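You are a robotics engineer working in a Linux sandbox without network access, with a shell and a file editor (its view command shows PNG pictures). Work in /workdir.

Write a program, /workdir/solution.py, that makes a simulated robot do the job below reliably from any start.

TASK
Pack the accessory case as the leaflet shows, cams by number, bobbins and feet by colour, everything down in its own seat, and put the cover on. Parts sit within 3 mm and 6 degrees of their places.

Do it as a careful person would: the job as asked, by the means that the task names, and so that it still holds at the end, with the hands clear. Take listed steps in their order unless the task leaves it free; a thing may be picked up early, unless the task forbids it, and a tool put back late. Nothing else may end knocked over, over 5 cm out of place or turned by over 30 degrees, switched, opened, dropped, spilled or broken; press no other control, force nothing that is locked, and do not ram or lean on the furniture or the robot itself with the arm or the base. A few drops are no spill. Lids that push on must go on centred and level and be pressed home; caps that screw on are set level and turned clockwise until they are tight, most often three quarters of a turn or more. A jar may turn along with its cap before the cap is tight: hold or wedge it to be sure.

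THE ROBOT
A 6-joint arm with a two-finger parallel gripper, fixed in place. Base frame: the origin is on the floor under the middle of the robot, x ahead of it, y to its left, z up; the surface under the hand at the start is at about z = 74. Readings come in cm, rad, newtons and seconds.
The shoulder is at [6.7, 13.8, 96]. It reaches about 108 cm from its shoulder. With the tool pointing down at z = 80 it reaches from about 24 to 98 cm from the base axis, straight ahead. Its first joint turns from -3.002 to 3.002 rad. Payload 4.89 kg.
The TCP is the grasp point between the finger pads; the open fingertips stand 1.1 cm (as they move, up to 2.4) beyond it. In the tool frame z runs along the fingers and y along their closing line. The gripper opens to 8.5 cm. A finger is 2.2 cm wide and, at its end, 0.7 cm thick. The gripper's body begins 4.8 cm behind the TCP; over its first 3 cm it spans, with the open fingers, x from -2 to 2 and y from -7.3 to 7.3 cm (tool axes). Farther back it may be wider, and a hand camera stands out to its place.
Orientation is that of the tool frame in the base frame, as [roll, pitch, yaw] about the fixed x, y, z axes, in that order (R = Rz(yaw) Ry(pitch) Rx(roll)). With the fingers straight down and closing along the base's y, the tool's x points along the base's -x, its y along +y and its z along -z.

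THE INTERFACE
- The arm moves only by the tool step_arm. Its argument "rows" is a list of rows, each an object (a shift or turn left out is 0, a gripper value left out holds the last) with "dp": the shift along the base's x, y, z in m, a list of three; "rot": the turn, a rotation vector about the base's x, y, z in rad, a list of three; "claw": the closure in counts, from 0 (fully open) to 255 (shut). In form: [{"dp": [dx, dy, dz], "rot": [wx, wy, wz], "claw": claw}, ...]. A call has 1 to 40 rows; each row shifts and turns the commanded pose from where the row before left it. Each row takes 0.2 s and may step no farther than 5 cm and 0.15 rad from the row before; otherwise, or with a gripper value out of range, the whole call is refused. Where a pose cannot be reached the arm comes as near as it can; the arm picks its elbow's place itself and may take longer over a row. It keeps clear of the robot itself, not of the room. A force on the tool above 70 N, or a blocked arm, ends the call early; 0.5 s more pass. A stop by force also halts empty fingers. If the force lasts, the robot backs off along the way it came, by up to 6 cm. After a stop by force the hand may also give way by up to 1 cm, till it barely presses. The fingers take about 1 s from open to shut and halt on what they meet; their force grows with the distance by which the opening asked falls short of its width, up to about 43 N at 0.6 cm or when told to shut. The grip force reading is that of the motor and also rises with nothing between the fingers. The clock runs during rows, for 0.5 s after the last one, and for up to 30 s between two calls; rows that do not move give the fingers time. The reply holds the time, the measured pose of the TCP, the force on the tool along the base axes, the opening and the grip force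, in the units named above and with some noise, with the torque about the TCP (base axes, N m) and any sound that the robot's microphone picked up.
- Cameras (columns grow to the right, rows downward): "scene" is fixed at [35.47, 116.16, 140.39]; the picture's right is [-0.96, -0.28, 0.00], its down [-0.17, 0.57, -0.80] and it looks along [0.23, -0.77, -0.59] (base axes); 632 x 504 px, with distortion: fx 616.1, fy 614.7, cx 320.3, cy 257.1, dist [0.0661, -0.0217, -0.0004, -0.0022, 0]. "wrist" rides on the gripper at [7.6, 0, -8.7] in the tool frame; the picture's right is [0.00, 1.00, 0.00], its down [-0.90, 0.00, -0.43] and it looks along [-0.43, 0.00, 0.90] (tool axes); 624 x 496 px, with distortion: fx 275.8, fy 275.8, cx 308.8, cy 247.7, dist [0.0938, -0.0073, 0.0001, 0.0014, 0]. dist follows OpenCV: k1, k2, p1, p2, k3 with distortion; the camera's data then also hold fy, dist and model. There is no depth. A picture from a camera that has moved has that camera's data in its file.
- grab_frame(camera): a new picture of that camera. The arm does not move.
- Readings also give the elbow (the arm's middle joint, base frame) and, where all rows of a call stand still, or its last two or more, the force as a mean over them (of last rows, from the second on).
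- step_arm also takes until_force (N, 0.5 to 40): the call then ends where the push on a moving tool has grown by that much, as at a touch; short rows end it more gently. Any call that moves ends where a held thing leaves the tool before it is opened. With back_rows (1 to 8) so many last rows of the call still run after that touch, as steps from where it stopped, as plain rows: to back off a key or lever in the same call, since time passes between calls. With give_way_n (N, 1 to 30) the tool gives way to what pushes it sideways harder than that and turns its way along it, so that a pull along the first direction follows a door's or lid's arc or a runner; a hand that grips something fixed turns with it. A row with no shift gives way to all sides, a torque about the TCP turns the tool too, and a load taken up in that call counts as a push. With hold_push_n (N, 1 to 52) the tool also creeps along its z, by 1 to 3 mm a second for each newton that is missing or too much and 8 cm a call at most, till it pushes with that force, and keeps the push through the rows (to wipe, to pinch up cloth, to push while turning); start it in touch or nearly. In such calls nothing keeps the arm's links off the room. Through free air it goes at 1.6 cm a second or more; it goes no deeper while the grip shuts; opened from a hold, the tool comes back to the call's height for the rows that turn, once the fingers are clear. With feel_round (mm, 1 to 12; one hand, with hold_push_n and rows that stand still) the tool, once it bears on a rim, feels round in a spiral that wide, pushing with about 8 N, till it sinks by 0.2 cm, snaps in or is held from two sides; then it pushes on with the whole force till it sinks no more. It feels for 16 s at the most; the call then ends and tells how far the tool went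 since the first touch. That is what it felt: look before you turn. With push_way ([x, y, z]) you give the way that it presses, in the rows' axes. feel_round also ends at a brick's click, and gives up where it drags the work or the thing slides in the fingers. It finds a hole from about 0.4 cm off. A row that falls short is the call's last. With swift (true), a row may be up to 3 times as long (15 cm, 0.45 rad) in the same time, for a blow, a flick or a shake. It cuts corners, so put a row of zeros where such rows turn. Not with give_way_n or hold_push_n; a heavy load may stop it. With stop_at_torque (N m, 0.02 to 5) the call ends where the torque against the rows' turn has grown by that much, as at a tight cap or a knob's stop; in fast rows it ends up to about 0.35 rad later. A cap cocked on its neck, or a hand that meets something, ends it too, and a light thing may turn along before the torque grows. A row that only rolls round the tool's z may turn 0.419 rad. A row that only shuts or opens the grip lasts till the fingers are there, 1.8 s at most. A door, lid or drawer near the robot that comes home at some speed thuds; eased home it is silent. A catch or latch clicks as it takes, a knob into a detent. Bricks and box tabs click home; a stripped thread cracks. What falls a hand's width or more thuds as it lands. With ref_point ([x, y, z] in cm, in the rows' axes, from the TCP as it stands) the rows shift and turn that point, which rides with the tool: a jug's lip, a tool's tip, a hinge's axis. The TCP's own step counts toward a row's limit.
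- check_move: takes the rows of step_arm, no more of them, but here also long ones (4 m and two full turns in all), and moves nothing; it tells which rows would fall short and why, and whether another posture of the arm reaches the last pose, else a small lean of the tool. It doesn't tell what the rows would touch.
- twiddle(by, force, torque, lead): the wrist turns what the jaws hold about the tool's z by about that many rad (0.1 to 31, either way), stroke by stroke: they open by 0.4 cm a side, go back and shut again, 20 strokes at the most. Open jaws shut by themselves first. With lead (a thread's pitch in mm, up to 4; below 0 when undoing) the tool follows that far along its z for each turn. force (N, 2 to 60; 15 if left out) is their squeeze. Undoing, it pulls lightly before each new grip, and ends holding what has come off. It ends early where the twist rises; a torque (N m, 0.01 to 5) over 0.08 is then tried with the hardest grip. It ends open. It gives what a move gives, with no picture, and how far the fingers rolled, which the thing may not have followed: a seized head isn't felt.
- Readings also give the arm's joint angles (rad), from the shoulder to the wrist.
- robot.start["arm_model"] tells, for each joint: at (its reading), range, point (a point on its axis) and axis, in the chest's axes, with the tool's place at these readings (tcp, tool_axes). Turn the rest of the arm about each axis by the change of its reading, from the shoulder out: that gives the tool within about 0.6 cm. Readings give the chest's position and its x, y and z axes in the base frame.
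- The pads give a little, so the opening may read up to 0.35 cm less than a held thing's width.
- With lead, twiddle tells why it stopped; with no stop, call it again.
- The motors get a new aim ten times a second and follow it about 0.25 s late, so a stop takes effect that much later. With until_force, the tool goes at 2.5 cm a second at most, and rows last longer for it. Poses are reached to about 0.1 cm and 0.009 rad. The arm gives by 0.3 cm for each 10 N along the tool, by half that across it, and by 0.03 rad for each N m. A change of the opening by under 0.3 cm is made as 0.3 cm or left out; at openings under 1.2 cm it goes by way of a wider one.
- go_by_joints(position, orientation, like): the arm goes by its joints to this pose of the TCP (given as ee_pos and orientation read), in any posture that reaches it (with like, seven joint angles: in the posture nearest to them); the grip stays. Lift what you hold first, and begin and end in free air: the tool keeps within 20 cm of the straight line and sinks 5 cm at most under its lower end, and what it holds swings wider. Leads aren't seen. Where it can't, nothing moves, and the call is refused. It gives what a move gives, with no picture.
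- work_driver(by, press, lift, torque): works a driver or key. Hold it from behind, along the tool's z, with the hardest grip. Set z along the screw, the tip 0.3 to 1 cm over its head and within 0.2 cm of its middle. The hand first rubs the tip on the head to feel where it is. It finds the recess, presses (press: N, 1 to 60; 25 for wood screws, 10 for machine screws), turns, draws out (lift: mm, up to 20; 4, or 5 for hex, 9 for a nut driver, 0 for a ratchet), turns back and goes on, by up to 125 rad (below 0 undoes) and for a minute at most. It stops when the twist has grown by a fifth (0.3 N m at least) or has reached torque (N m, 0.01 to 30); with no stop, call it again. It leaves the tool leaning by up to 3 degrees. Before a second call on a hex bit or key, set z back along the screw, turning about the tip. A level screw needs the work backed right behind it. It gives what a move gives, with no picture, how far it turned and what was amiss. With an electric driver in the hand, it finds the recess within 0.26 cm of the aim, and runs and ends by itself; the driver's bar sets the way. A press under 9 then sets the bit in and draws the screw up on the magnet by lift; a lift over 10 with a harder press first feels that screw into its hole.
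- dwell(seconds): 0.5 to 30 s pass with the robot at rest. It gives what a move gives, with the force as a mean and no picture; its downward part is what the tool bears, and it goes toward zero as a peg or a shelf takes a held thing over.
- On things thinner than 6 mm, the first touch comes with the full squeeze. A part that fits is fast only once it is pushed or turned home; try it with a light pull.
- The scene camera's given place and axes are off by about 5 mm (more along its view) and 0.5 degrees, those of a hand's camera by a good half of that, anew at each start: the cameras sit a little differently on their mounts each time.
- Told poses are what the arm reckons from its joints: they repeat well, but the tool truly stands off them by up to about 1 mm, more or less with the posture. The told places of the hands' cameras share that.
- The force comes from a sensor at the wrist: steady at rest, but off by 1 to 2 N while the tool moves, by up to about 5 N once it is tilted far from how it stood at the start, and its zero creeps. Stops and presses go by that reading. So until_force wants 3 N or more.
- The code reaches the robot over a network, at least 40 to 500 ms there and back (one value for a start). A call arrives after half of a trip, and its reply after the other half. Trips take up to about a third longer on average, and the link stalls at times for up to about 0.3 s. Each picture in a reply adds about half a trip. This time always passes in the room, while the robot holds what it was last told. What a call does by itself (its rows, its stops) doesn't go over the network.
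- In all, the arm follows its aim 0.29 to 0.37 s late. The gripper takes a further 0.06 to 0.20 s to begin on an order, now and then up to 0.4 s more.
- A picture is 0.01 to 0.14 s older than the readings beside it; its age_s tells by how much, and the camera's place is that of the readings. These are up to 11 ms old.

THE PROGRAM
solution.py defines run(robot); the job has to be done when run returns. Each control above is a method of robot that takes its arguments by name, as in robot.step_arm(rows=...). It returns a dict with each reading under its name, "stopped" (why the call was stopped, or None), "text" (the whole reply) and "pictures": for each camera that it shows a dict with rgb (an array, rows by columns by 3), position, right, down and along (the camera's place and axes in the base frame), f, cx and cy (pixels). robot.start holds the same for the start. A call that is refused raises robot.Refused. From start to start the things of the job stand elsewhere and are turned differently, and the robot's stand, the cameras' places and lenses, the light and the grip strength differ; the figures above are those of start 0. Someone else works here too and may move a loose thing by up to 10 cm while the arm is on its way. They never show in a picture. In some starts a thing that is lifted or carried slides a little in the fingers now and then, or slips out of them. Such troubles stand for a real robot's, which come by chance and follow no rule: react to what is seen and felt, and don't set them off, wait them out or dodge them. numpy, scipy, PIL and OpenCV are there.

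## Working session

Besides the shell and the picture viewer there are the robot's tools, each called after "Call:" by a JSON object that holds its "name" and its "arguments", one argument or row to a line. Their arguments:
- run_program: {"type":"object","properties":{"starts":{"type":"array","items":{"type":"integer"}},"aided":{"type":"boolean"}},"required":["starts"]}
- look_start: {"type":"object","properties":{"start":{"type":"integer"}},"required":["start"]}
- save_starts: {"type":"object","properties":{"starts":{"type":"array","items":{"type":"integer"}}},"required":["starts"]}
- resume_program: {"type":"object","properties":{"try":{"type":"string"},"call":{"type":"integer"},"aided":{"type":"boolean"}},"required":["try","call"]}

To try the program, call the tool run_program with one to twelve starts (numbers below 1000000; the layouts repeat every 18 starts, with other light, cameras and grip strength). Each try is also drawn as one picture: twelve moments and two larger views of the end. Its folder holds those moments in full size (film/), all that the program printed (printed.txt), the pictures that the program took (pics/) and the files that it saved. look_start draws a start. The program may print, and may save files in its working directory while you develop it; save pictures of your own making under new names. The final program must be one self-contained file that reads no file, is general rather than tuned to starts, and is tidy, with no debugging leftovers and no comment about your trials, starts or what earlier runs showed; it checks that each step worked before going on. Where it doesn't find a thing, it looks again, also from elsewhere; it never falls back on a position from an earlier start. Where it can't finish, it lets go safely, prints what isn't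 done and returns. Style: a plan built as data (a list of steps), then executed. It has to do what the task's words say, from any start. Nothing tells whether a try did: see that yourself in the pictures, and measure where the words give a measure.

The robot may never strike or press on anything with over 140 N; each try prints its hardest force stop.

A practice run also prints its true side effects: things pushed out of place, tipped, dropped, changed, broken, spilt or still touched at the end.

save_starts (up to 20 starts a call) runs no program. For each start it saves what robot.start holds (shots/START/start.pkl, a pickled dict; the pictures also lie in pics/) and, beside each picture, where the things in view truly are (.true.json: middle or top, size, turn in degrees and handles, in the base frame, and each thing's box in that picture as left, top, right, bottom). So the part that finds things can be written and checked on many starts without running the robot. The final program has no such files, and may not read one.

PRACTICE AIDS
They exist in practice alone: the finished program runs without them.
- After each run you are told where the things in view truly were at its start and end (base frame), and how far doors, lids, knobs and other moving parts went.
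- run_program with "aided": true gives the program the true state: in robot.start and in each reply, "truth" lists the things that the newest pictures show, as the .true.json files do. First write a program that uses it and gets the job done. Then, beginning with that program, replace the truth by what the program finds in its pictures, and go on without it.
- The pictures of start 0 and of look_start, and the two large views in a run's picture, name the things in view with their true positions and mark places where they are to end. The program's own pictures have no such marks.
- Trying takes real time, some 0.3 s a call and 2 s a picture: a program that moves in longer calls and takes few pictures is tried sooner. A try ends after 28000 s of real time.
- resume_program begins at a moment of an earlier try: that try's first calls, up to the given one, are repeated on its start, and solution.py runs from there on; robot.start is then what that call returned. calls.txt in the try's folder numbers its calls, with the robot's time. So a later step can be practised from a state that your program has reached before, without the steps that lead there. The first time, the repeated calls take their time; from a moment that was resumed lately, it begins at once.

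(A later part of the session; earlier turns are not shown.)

```bash
cd /workdir && ls && wc -l src/*.py tail_z.py && cat mk && cat src/p1_geom.py src/p2_models.py
```

```text
base.py
bench.pkl
cases.pkl
dev.py
e1.py
ed.py
final_candidate_1.py
found.pkl
lib.py
m2.py
m3.py
m_tray.py
measure.py
mk
pics
runs
sec
shots
solution.py
src
src_bak_2030
src_bak_2045
src_old1
src_old2
start0
t1.py
t_bench.py
t_blk.py
t_c.py
t_cases.py
t_cov.py
t_dbg.py
t_ev.py
t_find.py
t_plan.py
t_plan2.py
t_rand.py
t_rough.py
t_route.py
t_show.py
t_slot.py
t_st.py
t_v.py
t_x.py
tail_a.py
tail_b.py
tail_c.py
tail_d.py
tail_e.py
tail_log.py
tail_z.py
tray5.pkl
truth.py
   298 src/p1_geom.py
   278 src/p2_models.py
   213 src/p3_vision.py
   145 src/p4_arm.py
   154 src/p5_world.py
   378 src/p6_finder.py
   193 src/p7_planner.py
   279 src/p8_scout.py
   287 src/p9_packer.py
    34 tail_z.py
  2259 total
#!/bin/bash
cd /workdir && cat src/p*.py "$@" > solution.py && python -c "import solution" && (python -m pyflakes solution.py 2>/dev/null | head)
"""Pack the sewing accessory case as its leaflet shows and put the cover on.

Lengths are in cm and angles in rad; a pose is a 4x4 matrix. Every thing is a small solid model
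that is fitted to the edges in the hand camera's pictures. PLAN lists the steps, Packer does them.
"""
import contextlib
import itertools
from collections import Counter, defaultdict
from dataclasses import dataclass, field
from functools import cached_property, lru_cache

import cv2
import numpy as np
from scipy import ndimage
from scipy.spatial import ConvexHull
from scipy.spatial.transform import Rotation

# ------------------------------------------------------------------------------------- geometry

X, Y, Z = np.eye(3)
FIXED = 1e-6


def pose(p=(0, 0, 0), R=None):
    T = np.eye(4)
    T[:3, 3] = p
    if R is not None:
        T[:3, :3] = R
    return T


def turn(rotvec):
    return cv2.Rodrigues(np.asarray(rotvec, float))[0]


def rotvec(R):
    return Rotation.from_matrix(R[:3, :3]).as_rotvec()


def twist(x):
    return pose(x[:3], turn(x[3:6]))


def inv(T):
    return pose(-T[:3, :3].T @ T[:3, 3], T[:3, :3].T)


def carry(T, points):
    return np.asarray(points, float) @ T[:3, :3].T + T[:3, 3]


def shifted(T, by):
    return pose(by) @ T


def half_turn(axis, point):
    return pose(point, turn(axis * np.pi)) @ pose(-point)


def wrap(angle):
    return (angle + np.pi) % (2 * np.pi) - np.pi


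def norm(v):
    return np.linalg.norm(v, axis=-1)


def unit(v):
    return v / (norm(v)[..., None] + 1e-12)


def angle_between(a, b):
    return float(np.arccos(np.clip(unit(a) @ unit(b), -1, 1)))


def swing(a, b):
    """The rotation vector of the least turn that brings direction a to direction b."""
    return unit(np.cross(a, b)) * angle_between(a, b)


def between(a, b, share):
    spin = rotvec(b[:3, :3] @ a[:3, :3].T)
    return pose(a[:3, 3] + share * (b[:3, 3] - a[:3, 3]), turn(share * spin) @ a[:3, :3])


def line(a, b, stride):
    """The poses on the straight way from a to b, in steps that one row can make."""
    n = int(np.ceil(max(norm(b[:3, 3] - a[:3, 3]) / stride, norm(rotvec(inv(a) @ b)) / 0.145) - 1e-6))
    return [between(a, b, k / n) for k in range(1, n)] + [b]


def heading(T):
    return float(np.arctan2(T[1, 0], T[0, 0]))


def circle(x, y, z, r, n, start=0.0, end=2 * np.pi):
    a = start + (end - start) * (np.arange(n) + 0.5) / n
    return np.c_[x + r * np.cos(a), y + r * np.sin(a), np.full(n, z)]


def corners(xs, ys, zs):
    return np.array(list(itertools.product(xs, ys, zs)), float)


class Convex:
    """A convex solid, given by points that span it."""

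    def __init__(self, points, paint=None):
        hull = ConvexHull(points)
        self.paint, self.area, self.volume = paint, hull.area, hull.volume
        self.points = hull.points[hull.vertices]
        self.triangles = hull.points[hull.simplices]
        planes = np.unique(hull.equations.round(6), axis=0)
        self.normals, self.offsets = planes[:, :3], planes[:, 3]
        self.middle = self.points.mean(0)
        self.radius = norm(self.points - self.middle).max()

    def distance(self, points):
        """A lower bound of the signed distance."""
        return (points @ self.normals.T + self.offsets).max(-1)

    def hides(self, points, eye, grow):
        ray = eye - points
        along = np.clip(((self.middle - points) * ray).sum(1) / (ray * ray).sum(1), 0, 1)
        hidden = norm(points + along[:, None] * ray - self.middle) < self.radius + abs(grow)
        depth = points[hidden] @ self.normals.T + self.offsets - grow
        rate = ray[hidden] @ self.normals.T
        t = -depth / np.where(abs(rate) < 1e-9, 1e-9, rate)
        enter = np.where(rate <= -1e-9, t, 0).max(1, initial=0)
        leave = np.where(rate > -1e-9, t, 1).min(1, initial=1)
        hidden[hidden] = enter < leave
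        return hidden

    @cached_property
    def skin(self):
        """Points all over the surface."""
        points, step = [], np.clip(self.radius / 8, 0.25, 0.8)
        for tri in self.triangles:
            a, b, c = np.roll(tri, -int(norm(tri - np.roll(tri, 1, 0)).argmin()), 0)
            for s in np.linspace(0, 1, int(norm(c - a) / step) + 2):
                end = a + s * (c - a)
                points.append(np.linspace(b, end, int(norm(end - b) / step) + 2))
        points = np.vstack(points)
        keep = np.unique((points / step).round(), axis=0, return_index=True)[1]
        return np.vstack([self.points, points[keep]])


class Shape:
    """A thing's solids, and the edges of it that can show in a picture."""

    def __init__(self, paint=None, step=0.15):
        self.paint, self.step = paint, step
        self.solids, self.cones = [], []
        self.points, self.tangents = np.zeros((0, 3)), np.zeros((0, 3))

    def add_edges(self, points, tangents):
        self.points = np.vstack([self.points, points])
        self.tangents = np.vstack([self.tangents, tangents])

    def samples(self, a, b):
        a, b = np.asarray(a, float), np.asarray(b, float)
        n = max(1, int(norm(b - a) / self.step + 0.137))
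        return a + np.outer((np.arange(n) + 0.5) / n, b - a), np.tile(unit(b - a), (n, 1))

    def line(self, a, b):
        self.add_edges(*self.samples(a, b))

    def outline(self, xy, z):
        for a, b in zip(xy, xy[1:] + xy[:1]):
            self.line((*a, z), (*b, z))

    def ring(self, x, y, z, r, start=0.0, end=2 * np.pi):
        points = circle(x, y, z, r, max(3, int(r * (end - start) / self.step + 0.137)), start, end)
        self.add_edges(points, unit(np.cross(Z, points - (x, y, z))))

    def rounded(self, a, b, r, z):
        """The outline of a rectangle with half sides a and b and round corners."""
        for k, (sx, sy) in enumerate([(1, 1), (-1, 1), (-1, -1), (1, -1)]):
            self.ring(sx * (a - r), sy * (b - r), z, r, k * np.pi / 2, (k + 1) * np.pi / 2)
        for s in (1, -1):
            self.line((r - a, s * b, z), (a - r, s * b, z))
            self.line((s * a, r - b, z), (s * a, b - r, z))

    def solid(self, points, paint=None):
        self.solids.append(Convex(points, paint or self.paint))

    def block(self, xs, ys, zs, paint=None):
        self.solid(corners(xs, ys, zs), paint)

    def box(self, xs, ys, zs, paint=None):
        self.block(xs, ys, zs, paint)
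        for a, b in itertools.combinations(corners(xs, ys, zs), 2):
            if np.count_nonzero(a != b) == 1:
                self.line(a, b)

    def slab(self, a, b, r, zs, paint=None):
        self.solid(np.vstack([circle(*at, r, 12) for at in corners((r - a, a - r), (r - b, b - r), zs)]), paint)

    def cone(self, z0, r0, z1, r1, x=0.0, y=0.0, paint=None, sides=True):
        self.solid(np.vstack([circle(x, y, z0, r0, 16), circle(x, y, z1, r1, 16)]), paint)
        if sides:
            self.cones.append((x, y, z0, r0, z1, r1))

    def edges(self, eye):
        """The points and tangents of the edges that the shape itself does not hide from the eye."""
        found = [(self.points, self.tangents)]
        for x, y, z0, r0, z1, r1 in self.cones:
            dx, dy, dz = eye - (x, y, z0)
            cosine = (r0 - (r0 - r1) / (z1 - z0) * dz) / (np.hypot(dx, dy) + 1e-9)
            if abs(cosine) < 1:
                for a in np.arctan2(dy, dx) + np.arccos(cosine) * np.array([1, -1]):
                    out = np.array([np.cos(a), np.sin(a), 0])
                    found.append(self.samples((x, y, z0) + r0 * out, (x, y, z1) + r1 * out))
        points, tangents = (np.vstack(a) for a in zip(*found))
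        seen = ~self.hides(points, eye, -0.012)
        return points[seen], tangents[seen]

    def hides(self, points, eye, grow):
        hidden = np.zeros(len(points), bool)
        for solid in self.solids:
            hidden |= solid.hides(points, eye, grow)
        return hidden

    def distance(self, points):
        return np.min([solid.distance(points) for solid in self.solids], 0)

    @cached_property
    def vertices(self):
        return np.vstack([solid.points for solid in self.solids])

    @cached_property
    def middle(self):
        return (self.vertices.min(0) + self.vertices.max(0)) / 2

    @cached_property
    def centre_of_mass(self):
        return np.average([solid.middle for solid in self.solids], 0, [solid.volume for solid in self.solids])

    @cached_property
    def hull(self):
        return Convex(self.vertices)

    @cached_property
    def radius(self):
        return float(norm(self.vertices - self.middle).max())

    @cached_property
    def paints(self):
        """Each paint's rough share of the surface."""
        areas = Counter()
        for solid in self.solids:
            areas[solid.paint] += solid.area
        return {paint: area / sum(areas.values()) for paint, area in areas.items()}

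    @cached_property
    def skin(self):
        return np.vstack([solid.skin for solid in self.solids])


# --------------------------------------------------------------------------------------- the hand

OPEN_GAP = 8.53
PAD_HALF = 1.1
DOWN = np.diag([-1.0, 1.0, -1.0])
CAMERA = pose((7.63, 0, -8.75), np.array([[0, 1, 0], [-0.9026, 0, -0.4305], [-0.4305, 0, 0.9026]]).T)


def tip_reach(gap):
    """How far the fingertips stand beyond the TCP at this opening."""
    return float(np.sqrt(5.7 ** 2 - ((gap - 1.27) / 2) ** 2)) - 3.32


@lru_cache(maxsize=None)
def _hand(gap, whole):
    hand, inner, tip = Shape(), gap / 2, tip_reach(gap)

    def link(half, outline):
        for side in (1, -1):
            hand.solid([(x, side * y, z) for x in (-half, half) for y, z in outline])

    link(PAD_HALF, [(inner, tip), (inner + 0.75, tip), (inner + 1.45, tip - 3.75), (inner, tip - 3.75)])
    link(1.95, [(inner + 0.1, tip - 3.75), (inner + 1.5, tip - 3.75), (inner + 1.5, tip - 4.9), (2.0, -8.0),
                (0.6, -7.3), (inner + 0.1, tip - 4.6)])
    link(1.35, [(inner + 0.4, tip - 3.5), (inner + 1.5, tip - 3.5), (inner + 3.2, tip - 4.7),
                (6.3 + 0.12 * gap, -6.2 - 0.25 * gap), (3.5, -9.0)])
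    hand.block((-2.0, 2.0), (-4.0, 4.0), (-8.5, -6.0))
    hand.cone(-15.0, 4.0, -7.5, 4.0)
    if whole:
        hand.cone(-24.0, 4.6, -15.0, 4.6)
        hand.solid(np.vstack([carry(CAMERA, corners((-2.3, 2.3), (-2.3, 2.3), (-3.8, 0.0))),
                              corners((3.0,), (-1.5, 1.5), (-14.0, -11.0))]))
    return hand


def hand_shape(gap, whole=True):
    """The gripper in the tool frame; whole, with the wrist and the camera."""
    return _hand(round(float(np.clip(gap, 0, OPEN_GAP)) * 20) / 20, whole)



# ------------------------------------------------------------------------------------- the things

PAINTS = {
    "mat": (84, 115, 88), "wood": (180, 141, 98), "plate": (185, 172, 145), "case": (70, 96, 110),
    "white": (212, 210, 198), "red": (172, 48, 42), "blue": (50, 76, 130), "green": (42, 108, 58),
    "yellow": (205, 165, 38), "black": (30, 29, 28), "pink": (205, 100, 135), "teal": (25, 132, 126),
    "orange": (208, 112, 28), "grey": (112, 112, 111), "brass": (126, 99, 48), "brown": (85, 52, 26),
    "oil": (190, 172, 98), "purple": (88, 52, 118), "tan": (130, 108, 72),
}
GLEAMING = ("brass", "brown", "tan")


@dataclass
class Grip:
    """The pads press about the point; an axis of None closes any way across the thing's own z.

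    depth: how far the fingertips should pass the point. squeeze: what is asked below the width.
    rough: the grip is not on known faces, and serves only to take the thing out of an awkward place.
    """
    point: tuple
    axis: np.ndarray
    width: float
    depth: float
    squeeze: float = 1.0
    rough: bool = False


@dataclass(eq=False)
class Kind:
    """A thing to be packed.

    seat: its pose in the tray's frame. entry: how far above the seat it may first touch.
    downs: the directions in its own frame that can point down at rest, the better ones first.
    flip: an axis about which half a turn leaves it the same. spins: any turn about its own z does.
    stand: the height of the stand on which it may wait. numeral: where its number is printed.
    window: whether a foot's sole has a window.
    """
    name: str
    shape: Shape
    seat: np.ndarray
    entry: float
    grips: list
    downs: list
    flip: np.ndarray = None
    spins: bool = False
    stand: float = 0.0
    numeral: tuple = None
    window: bool = None

    @property
    def round(self):
        return self.grips[0].axis is None

    def twins(self, T):
        """The poses that cannot be told from T."""
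        return [T] if self.flip is None else [T, T @ half_turn(self.flip, self.shape.middle)]

    def difference(self, T, other):
        """How far apart two poses are, and by what angle; a round thing's spin does not count."""
        angle = min(angle_between(twin[:3, 2], other[:3, 2]) if self.round else norm(rotvec(inv(twin) @ other))
                    for twin in self.twins(T))
        return norm(carry(T, self.shape.middle) - carry(other, self.shape.middle)), angle

    def sits(self, T):
        """Whether a pose in the tray's frame is the seat's: all the way down and the right way round."""
        for twin in self.twins(T):
            above = (carry(twin, self.shape.vertices) - carry(self.seat, self.shape.vertices))[:, 2]
            aside = norm((carry(twin, self.shape.middle) - carry(self.seat, self.shape.middle))[:2])
            if aside < 0.28 and -0.6 < above.min() <= above.max() < 0.27 and (self.spins or abs(heading(twin)) < 0.08):
                return True
        return False

    def tilt(self, T):
        return min(angle_between(twin[:3, 2], Z) for twin in self.twins(T))

    def rights_itself(self, T):
        """Whether it comes to stand upright when it is let go in this attitude: its weight is well over its base."""
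        centre = self.shape.centre_of_mass
        return any(up[2] > 0.2 and self.shape.hull.distance(centre - up * centre[2] / up[2] * (1.7, 1.7, 0.9)) < 0
                   for up in (twin[2, :3] for twin in self.twins(T)))

    def off_rest(self, T):
        """The angle between this attitude and the nearest one in which it can rest."""
        return min(abs(angle_between(twin[2, :3], Z) - angle_between(np.array(down), -Z)) if self.round
                   else angle_between(-twin[2, :3], np.array(down)) for twin in self.twins(T) for down in self.downs)

    def grounded(self, R):
        """Its pose in this attitude on the plane z = 0, with its middle over the origin."""
        return pose(-R @ self.shape.middle * (1, 1, 0) - Z * (self.shape.vertices @ R[2]).min(), R)

    def rests(self, downs):
        return [self.grounded(turn(swing(np.array(down, float), -Z))) for down in downs]


def cam(paint, lobes):
    shape = Shape(paint, 0.13)
    shape.cone(0, 1.5, 0.8, 1.5, sides=False)
    tooth = [(1.71, -0.13), (1.71, 0.13), (1.545, 0.335), (1.545, 0.665)]
    rim = [(r, (k + share) * 2 * np.pi / lobes) for k in range(lobes) for r, share in tooth]
    shape.solid([(1.65 * np.cos(a), 1.65 * np.sin(a), z) for r, a in rim if r > 1.6 for z in (0.1, 0.7)])
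    for face, z in ((0, 0.095), (0.8, 0.705)):
        shape.ring(0, 0, face, 0.435)
        shape.outline([(r * np.cos(a), r * np.sin(a)) for r, a in rim], z)
    return shape


def spool(radius, core, height, hole, paint, flanges):
    shape = Shape(paint)
    shape.cone(0.15, core, height - 0.15, core)
    for z in (0, height - 0.15):
        shape.cone(z, radius, z + 0.15, radius, paint=flanges, sides=False)
        shape.ring(0, 0, z + 0.075, radius + 0.01)
    for z in (0, height):
        shape.ring(0, 0, z, hole)
    return shape


def foot(paint, openings, roller):
    shape = Shape(paint)
    shape.block((-0.8, 0.8), (-1.54, 0.44), (0, 0.25))
    shape.block((-0.455, 0.455), (0.44, 1.54), (0, 0.25))
    shape.box((-0.45, 0.45), (0.6, 1.4), (0.25, 2.4))
    half = [(0.8, -1.54), (0.8, 0.44), (0.455, 0.44), (0.455, 1.54)]
    for z in (0, 0.25):
        shape.outline(half + [(-x, y) for x, y in half[::-1]], z)
        for x, y0, y1 in openings:
            shape.outline([(-x, y0), (x, y0), (x, y1), (-x, y1)], z)
    for y in (0.87, 1.13):
        shape.line((-0.45, y, 2.4), (0.45, y, 2.4))
        for x in (-0.45, 0.45):
            shape.line((x, y, 1.55), (x, y, 2.4))
    if roller:
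        shape.solid([(x, y - 0.75, z + 0.3) for x in (-0.5, 0.5) for y, z, _ in circle(0, 0, 0, 0.3, 8)], "black")
    return shape


def brush():
    shape = Shape("red")
    shape.box((-3.0, 1.25), (-0.5, 0.5), (0.03, 1.37))
    shape.box((1.25, 1.79), (-0.8, 0.8), (0, 1.4), "grey")
    shape.box((1.79, 3.0), (-0.78, 0.78), (0.02, 1.38), "black")
    return shape


def turned(*pieces):
    """A round thing made of pieces (z0, r0, z1, r1, paint)."""
    shape = Shape()
    for z0, r0, z1, r1, paint in pieces:
        shape.cone(z0, r0, z1, r1, paint=paint)
    for z, r in sorted({end for piece in pieces for end in (piece[0:2], piece[2:4])}):
        shape.ring(0, 0, z, r)
    return shape


def cover():
    shape = Shape("case", 0.4)
    shape.slab(11, 7, 1.08, (0, 6.5))
    for z in (0, 6.5):
        shape.rounded(11, 7, 1.08, z)
    for grow in (0, 0.2):
        shape.rounded(9.65 + grow, 5.63 + grow, 0.66 + grow, 6.6)
    shape.box((-4.68, 4.68), (-0.73, 0.73), (8.25, 9.4), "black")
    for x in (-3.9, 3.9):
        shape.cone(6.6, 0.4, 8.3, 0.4, x, 0, "black", sides=False)
    return shape


CAMS = [("white", 9), ("red", 6), ("blue", 12), ("green", 8), ("yellow", 18)]
BOBBINS = ["black", "pink", "teal", "orange"]
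FEET = [("grey", [(0.45, -1.0, -0.55), (0.12, -1.54, -1.0)], False), ("brass", [(0.55, -1.2, -0.3)], True),
        ("white", [(0.15, -1.54, -0.5)], False)]
UPRIGHT, LYING, FLIPPED = (0, 0, -1), (0, 1, 0), (0, 1e-6, 1)
FOOT_DOWNS = [UPRIGHT, (0, 2.15, 0.14), (2.15, 0, 0.35), (-2.15, 0, 0.35), (0, -2.15, 2.14)]

KINDS = {kind.name: kind for kind in [
    *[Kind(f"cam {k + 1}", cam(paint, lobes), pose((4.1 * k - 8.2, 4.2, 0)), 1.2,
           [Grip((0, 0, z), None, 3.3, 0.25) for z in (0.5, 0.3)], [UPRIGHT, LYING, FLIPPED],
           stand=0.6, numeral=(0, -0.95, 0.8))
      for k, (paint, lobes) in enumerate(CAMS)],
    *[Kind(f"{paint} bobbin", spool(1.05, 0.9, 1.1, 0.3, paint, paint), pose((3.1 * k - 8.6, -0.1, 0)), 1.3,
           [Grip((0, 0, 0.7), None, 2.1, 0.45)], [UPRIGHT, LYING], X, True, 0.5) for k, paint in enumerate(BOBBINS)],
    *[Kind(f"{paint} foot", foot(paint, openings, roller), pose((3.3 * k - 8.6, -4.25, 0)), 0.45,
           [Grip((0, 1.0, 1.8), X, 0.9, 0.8), Grip((0, 1.0, 1.8), Y, 0.8, 0.3)], FOOT_DOWNS,
           window=paint != "white")
      for k, (paint, openings, roller) in enumerate(FEET)],
    Kind("brush", brush(), pose((6.6, -4.4, 0)), 0.45,
         [Grip((-0.15, 0, 1.0), Y, 1.0, 0.35), Grip((0, 0, 0.7), X, 6.0, 0.45)],
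         [UPRIGHT, (-0.07, 1, 0), (-0.07, -1, 0)], X),
    Kind("reel", spool(1.5, 1.425, 4.2, 0.43, "brown", "white"), pose((4.4, -0.1, 0)), 3.4,
         [Grip((0, 0, 3.0), None, 3.0, 0.8)], [UPRIGHT, LYING], X, True),
    Kind("needle tube", turned((0, 0.7, 3.6, 0.7, "tan"), (3.6, 0.74, 4.66, 0.74, "purple"),
                               (4.66, 0.74, 5.0, 0.49, "purple")), pose((1.3, -4.2, 0)), 1.2,
         [Grip((0, 0, 3.7), None, 1.48, 0.8, 0.5), Grip((0, 0, 1.8), None, 1.4, 0.5, 0.5)], [UPRIGHT, LYING], spins=True),
    Kind("oiler", turned((0, 1.2, 3.0, 1.2, "oil"), (3.0, 1.2, 3.6, 0.5, "oil"), (3.6, 0.54, 4.2, 0.54, "red"),
                         (4.2, 0.25, 5.2, 0.12, "red")), pose((8.5, -0.1, 0)), 1.2,
         [Grip((0, 0, 2.3), None, 2.4, 0.7, 0.45), Grip((0, 0, 1.3), None, 2.4, 0.7, 0.45)], [UPRIGHT, LYING], spins=True),
    Kind("cover", cover(), pose((0, 0, -0.8)), 0.8, [Grip((0, 0, 8.8), Y, 1.6, 1.1)], [UPRIGHT], Z),
]}
PARTS = [name for name in KINDS if name != "cover"]
SEARCH_ORDER = ["reel", "oiler", "needle tube", "brush", *PARTS[:9], "brass foot", "white foot", "grey foot"]


def tray():
    """The case's base. Its frame lies on the plate's top; x runs to the right and y to the back."""
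    shape = Shape("plate", 0.3)
    shape.slab(11, 7, 1.0, (-1.6, -0.8), "case")
    shape.slab(10.63, 6.63, 0.73, (-0.8, 0))
    shape.rounded(10.63, 6.63, 0.73, 0)
    for z in (-1.6, -0.8):
        shape.rounded(11, 7, 1.0, z)

    def post(name, radius, height, tip, top):
        x, y = KINDS[name].seat[:2, 3]
        shape.cone(0, radius, height, radius, x, y)
        shape.cone(height, radius, top, tip, x, y, sides=False)
        shape.ring(x, y, 0, radius)
        shape.ring(x, y, top, tip)

    def cup(name, outer, inner):
        x, y = KINDS[name].seat[:2, 3]
        shape.cone(0, outer, 1.2, outer, x, y)
        for z, r in ((0, outer), (1.2, outer), (1.2, inner)):
            shape.ring(x, y, z, r)

    for k in range(len(CAMS)):
        post(f"cam {k + 1}", 0.4, 0.9, 0.26, 1.2)
    for paint in BOBBINS:
        post(f"{paint} bobbin", 0.25, 1.1, 0.15, 1.3)
        x, y = KINDS[f"{paint} bobbin"].seat[:2, 3]
        shape.cone(0, 1.3, 0.01, 1.3, x, y, paint, sides=False)
        shape.ring(x, y, 0, 1.3)
    post("reel", 0.33, 3.1, 0.2, 3.4)
    cup("oiler", 1.57, 1.39)
    cup("needle tube", 1.07, 0.89)
    for paint, _, _ in FEET:
        x = KINDS[f"{paint} foot"].seat[0, 3]
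        shape.box((x - 1.14, x + 1.14), (-6.13, -2.36), (0, 0.45))
        shape.block((x - 0.85, x + 0.85), (-5.85, -2.65), (0, 0.451), paint)
        half = [(0.9, -5.9), (0.9, -3.7), (0.555, -3.7), (0.555, -2.6)]
        shape.outline([(x + a, b) for a, b in half] + [(x - a, b) for a, b in half[::-1]], 0.45)
    for wall, z in ((0, 0.45), (0.2, 0.45), (0.2, 0)):
        half = [(3.5 - wall, 0.62), (7.68 - wall, 0.62), (7.68 - wall, 0.92), (9.7 + wall, 0.92)]
        shape.outline([(a, b + wall - 4.4) for a, b in half] + [(a, -b - wall - 4.4) for a, b in half[::-1]], z)
    shape.block((3.3, 7.48), (-5.22, -3.58), (0, 0.45))
    shape.block((7.48, 9.9), (-5.52, -3.28), (0, 0.45))
    return shape


def board():
    """The green work board. Its frame lies on its top; x runs to the back."""
    shape = Shape("mat", 1.0)
    shape.box((-15.45, 15.45), (-39.95, 39.95), (-BOARD_HEIGHT, 0))
    shape.outline([(15.15, 39.65), (-15.15, 39.65), (-15.15, -39.65), (15.15, -39.65)], 0)
    return shape


def basket():
    shape = Shape()
    shape.slab(11.1, 12.8, 2.2, (0, 6.2))
    shape.solid(np.vstack([corners((-9, 9), (-10, 10), (6,)), corners((-5, 5), (-6, 6), (11,))]))
    return shape


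def leaflet():
    shape = Shape()
    shape.solid([(x, y, z) for x, z in ((0, 0), (15.5, 27), (19, 0)) for y in (-22, 22)])
    return shape


TABLE, BOARD_HEIGHT, TRAY_HEIGHT = 74.0, 1.2, 1.6
TRAY, BOARD, STAND = tray(), board(), turned((-0.5, 0.9, 0, 0.9, "wood"), (0, 0.35, 0.7, 0.35, "wood"))
TRAY_BASE = Shape()
TRAY_BASE.solids = TRAY.solids[:2]
FURNITURE = {"leaflet": (leaflet(), (15.7, 1)), "left basket": (basket(), (-4.3, 53.3)),
             "right basket": (basket(), (-4.3, -53.3)),
             "wooden ring": (turned((BOARD_HEIGHT, 1.15, BOARD_HEIGHT + 1.0, 1.15, "wood")), (8.75, -34.55))}
```

```bash
cd /workdir && cat src/p7_planner.py
```

```text
# ------------------------------------------------------------------------------- choosing a grip

@dataclass
class Transfer:
    """One grip that takes a thing to a goal.

    approach: the tool's pose in the thing's frame before the fingers close, and opening their gap then.
    hold: the thing's pose in the tool frame once they have closed.
    goal: its pose at the end, in the frame of the thing named by onto.
    """
    kind: Kind
    grip: Grip
    approach: np.ndarray
    opening: float
    hold: np.ndarray
    goal: np.ndarray
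    onto: str


ALL_ROUND = np.arange(24) * np.pi / 12


def usual_grasps(kind):
    """(cost, grip, tool pose in the thing's frame) for the thing's own grips, in all directions about the closing line."""
    for number, grip in enumerate(kind.grips):
        for y in [turn(Z * angle) @ X for angle in ALL_ROUND] if grip.axis is None else (grip.axis, -grip.axis):
            for z in (turn(y * angle) @ -Z for angle in ALL_ROUND):
                place = grip.point + z * (grip.depth - tip_reach(grip.width))
                yield 0.3 * number, grip, pose(place, np.c_[np.cross(y, z), y, z])


def rough_grasps(kind, T):
    """The same for grips from above on any piece of the thing as it lies, where the pads meet it on opposite sides."""
    least = np.ptp(kind.shape.vertices, axis=0).min() - kind.grips[0].squeeze
    for yaw, lean in itertools.product(ALL_ROUND, (0, 0.3, -0.3, 0.6, -0.6)):
        frame = pose(kind.shape.centre_of_mass, T[:3, :3].T @ turn(Z * yaw) @ turn(Y * lean) @ DOWN)
        skin = carry(inv(frame), kind.shape.skin)
        for aside, depth in itertools.product(np.arange(-4, 5) * 0.6, (0.45, 0.7, 1.0, 1.4, 2.0)):
            piece = skin[abs(skin[:, 0] - aside) < PAD_HALF + 0.1]
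            tip = piece[:, 2].min(initial=99) + depth
            piece = piece[piece[:, 2] < tip]
            width = float(np.ptp(piece[:, 1])) if len(piece) else 0
            if 0.6 < width < OPEN_GAP - 1:
                across = piece[:, 1].min() + width / 2
                left, right = (piece[side * (piece[:, 1] - across) > width / 2 - 0.07, ::2] for side in (1, -1))
                bite = tip - max(left[:, 1].min(), right[:, 1].min())
                margin = PAD_HALF - max(abs(side[:, 0] - aside).min() for side in (left, right))
                skew = norm(left[:, None] - right).min() / width
                if bite > 0.3 and margin > 0.3 and skew < 0.5:
                    cost = max(0, 1 - bite) ** 2 + 0.5 * (PAD_HALF - margin) + 2 * skew + 0.15 * (abs(aside) + width)
                    grip = Grip(carry(frame, (aside, across, tip - bite)), frame[:3, 1], width, bite, width - least, True)
                    yield cost, grip, frame @ pose((aside, across, tip - tip_reach(width)))


class Planner:
    """Chooses transfers. failed maps a thing's name to the approaches that did not work."""

    RELEASE = 0.55
    SHIFTS = np.array(sorted(corners((0, -0.3, 0.3, -0.6, 0.6, -0.9, 0.9), (0,), -np.arange(6) * 0.15), key=norm))
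    SKEWS = [(0,), (0.26, -0.26, 0.52, -0.52, 0.78, -0.78)]

    def __init__(self, world):
        self.world, self.risks, self.failed = world, {}, defaultdict(list)

    def options(self, kind, T, grasps, attitudes, most_lean):
        """(cost, grip, tool pose in the thing's frame, attitude at the end) for the grasps that suit both attitudes."""
        for base, grip, G in grasps:
            if -T[2, :3] @ G[:3, 2] < np.cos(most_lean) or abs(T[2, :3] @ G[:3, 1]) > 0.6:
                continue
            half = grip.width / 2 + 0.8
            shifts = self.SHIFTS[:1] if grip.rough else self.SHIFTS[-self.SHIFTS[:, 2] < grip.depth]
            tips = carry(G, corners((-PAD_HALF, PAD_HALF), (-half, half), (tip_reach(grip.width),)) + shifts[:, None])
            base += 0.02 * norm(rotvec(inv(self.world.arm.aim) @ T @ G))
            base -= 0.1 * (kind.shape.middle - grip.point) @ G[:3, 0]
            base += sum(0.4 * np.exp(-(norm(rotvec(inv(G) @ old)) / 0.4) ** 2) for old in self.failed[kind.name])
            for extra, end in attitudes(G):
                ups = np.array([T[2, :3], end[2, :3]])
                leans, slants = np.arccos(np.clip(-ups @ G[:3, 2], -1, 1)), abs(ups @ G[:3, 1])
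                if leans.max() <= most_lean and slants.max() <= 0.6:
                    cost = base + extra + leans ** 2 @ (1, 1.5) + 3 * slants @ slants
                    clear = ((tips @ ups.T).min(1) > (kind.shape.vertices @ ups.T).min(0) + 0.12).all(1)
                    for shift in shifts[clear][:5]:
                        yield cost + 0.4 * shift @ shift, grip, G @ pose(shift), end

    def risk(self, tool, gap, load=None, skip=()):
        """A cost for how near the hand comes to things, here and on its way down; infinite where it cannot come."""
        key = (tuple(tool.round(2).ravel()), gap, skip)
        if key not in self.risks:
            risk = 0
            for up, wanted in ((0, 0.25), (1.0, 0.65), (3.0, 0.65)):
                if risk < np.inf:
                    room = self.world.clearance(hand_shape(gap), shifted(tool, Z * up), skip, wanted)
                    risk += 0.4 * (1 - room / wanted) ** 2 if room > 0.12 else np.inf
            if risk < np.inf and any(self.world.reaches(T) is None for T in (self.world.raised(tool, gap, load), tool)):
                risk = np.inf
            self.risks[key] = risk
        return self.risks[key]

    def approach(self, T, grip, G, skews):
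        """The risk, the approach and the opening that suit a grasp best; the pads undo a skew as they close."""
        best, point = (np.inf, None, None), carry(T, grip.point)
        for skew, room in itertools.product(skews, (1.4, 1.0, 0.65)):
            if best[0] > abs(skew) + 0.05:
                tool = pose(point, turn(Z * skew)) @ shifted(T @ G, -point)
                gap = min(OPEN_GAP, grip.width + room)
                best = min(best, (abs(skew) + self.risk(tool, gap), inv(T) @ tool, gap), key=lambda item: item[0])
        return best

    def transfer(self, kind, options, places, onto, skews):
        """The best transfer among the options, or None. places(attitude) gives the costs and poses at the end."""
        T, best, least = self.world.pose(kind.name), None, np.inf
        for cost, grip, G, attitude in sorted(options, key=lambda item: item[0]):
            if cost >= least:
                break
            hold = inv(G)
            if hand_shape(grip.width + 0.3).distance(carry(hold, kind.shape.skin)).min() < 0.08:
                continue
            if grip.rough and self.world.clearance(hand_shape(grip.width), T @ G, (kind.name,), 0.1) < 0.1:
                continue
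            risk, approach, opening = self.approach(T, grip, G, skews)
            if cost + risk >= least or self.world.reaches(self.world.raised(T @ G, 0, (kind.shape, hold), 3)) is None:
                continue
            ends = [(extra + 0.02 * norm(rotvec(inv(T) @ end)), end) for extra, end in places(attitude)]
            for extra, end in sorted(ends, key=lambda item: item[0]):
                if cost + risk + extra >= least:
                    break
                total = cost + risk + extra + self.risk(end @ G, grip.width + self.RELEASE, (kind.shape, hold), (kind.name,))
                if total < least:
                    best = Transfer(kind, grip, approach, opening, hold, inv(self.world.pose(onto)) @ end, onto)
                    least = total - 0.03
        return best

    def to_pose(self, kind, goal, onto, skews):
        """A transfer to a pose in the frame of the tray or the board."""
        ends = [(0, end) for end in kind.twins(self.world.pose(onto) @ goal)]
        options = self.options(kind, self.world.pose(kind.name), usual_grasps(kind), lambda G: ends, 0.6)
        return self.transfer(kind, options, lambda end: [(0, about_middle(kind, end, np.r_[0, 0, 0, Z * spin]))
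                                                         for spin in (ALL_ROUND if kind.spins else [0])], onto, skews)

    def to_rest(self, kind, spots, rough, skews):
        """A transfer to a free spot of the board, where the thing stands upright or can be stood up the next time."""
        T, board = self.world.pose(kind.name), self.world.pose("board")

        def attitudes(G):
            for lean in [0] if rough else np.arange(-6, 7) * 0.175:
                end = kind.grounded(turn(Y * lean) @ DOWN @ G[:3, :3].T)
                if rough:
                    yield 0, end
                elif kind.rights_itself(end):
                    yield 1.5 * kind.tilt(end) ** 2, end
                elif kind.off_rest(end) < 0.2:
                    yield 3 + 2 * kind.tilt(end), end

        def places(attitude):
            for (number, spot), spin in itertools.product(enumerate(spots), ALL_ROUND):
                end = board @ pose(spot, turn(Z * spin)) @ attitude
                if rough or kind.rights_itself(attitude) or abs(end[2, 2]) > 0.99:
                    yield 0.05 * number, end
                elif kind.difference(T, end)[0] > 4 or kind.difference(T, end)[1] > 0.4:
                    top = unit(end[:3, 2] * (1, 1, 0))
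                    leaning = turn(Z * np.arctan2(-top[1], -top[0])) @ turn(Y * -0.8) @ DOWN
                    yield 0.05 * number + self.risk(pose(carry(board, spot) + Z * 3.5, leaning), 3.0, None, (kind.name,)), end

        grasps = rough_grasps(kind, T) if rough else usual_grasps(kind)
        return self.transfer(kind, self.options(kind, T, grasps, attitudes, 1.15), places, "board", skews)

    def first(self, ways):
        self.risks = {}
        for way, *arguments in ways:
            found = way(*arguments)
            if found:
                return found
        raise Trouble("no grip fits")

    def plan(self, kind, spots, roughly):
        """The next transfer for a part: to its seat if it stands upright, else to a rest that is better than its own.

        Where no grip fits, it is a transfer that takes a neighbour out of the way.
        """
        T = self.world.pose(kind.name)
        usual = [way for skews in self.SKEWS for way in [(self.to_pose, kind, kind.seat, "tray", skews)] * (kind.tilt(T) < 0.1)
                 + [(self.to_rest, kind, spots, False, skews)]]
        rough = [(self.to_rest, kind, spots, True, self.SKEWS[0])]
        gaps = {name: shape.distance(carry(inv(P) @ T, kind.shape.skin)).min()
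                for name, (shape, P) in self.world.things.items() if name in PARTS and name != kind.name}
        aside = [(self.to_rest, KINDS[name], spots, anyhow, self.SKEWS[0])
                 for name in sorted(gaps, key=gaps.get) if gaps[name] < 2.5 for anyhow in (False, True)]
        return self.first((rough + usual if roughly else usual + rough) + aside)

    def plan_cover(self, goal, onto):
        return self.first([(self.to_pose, KINDS["cover"], goal, onto, skews) for skews in self.SKEWS])
```

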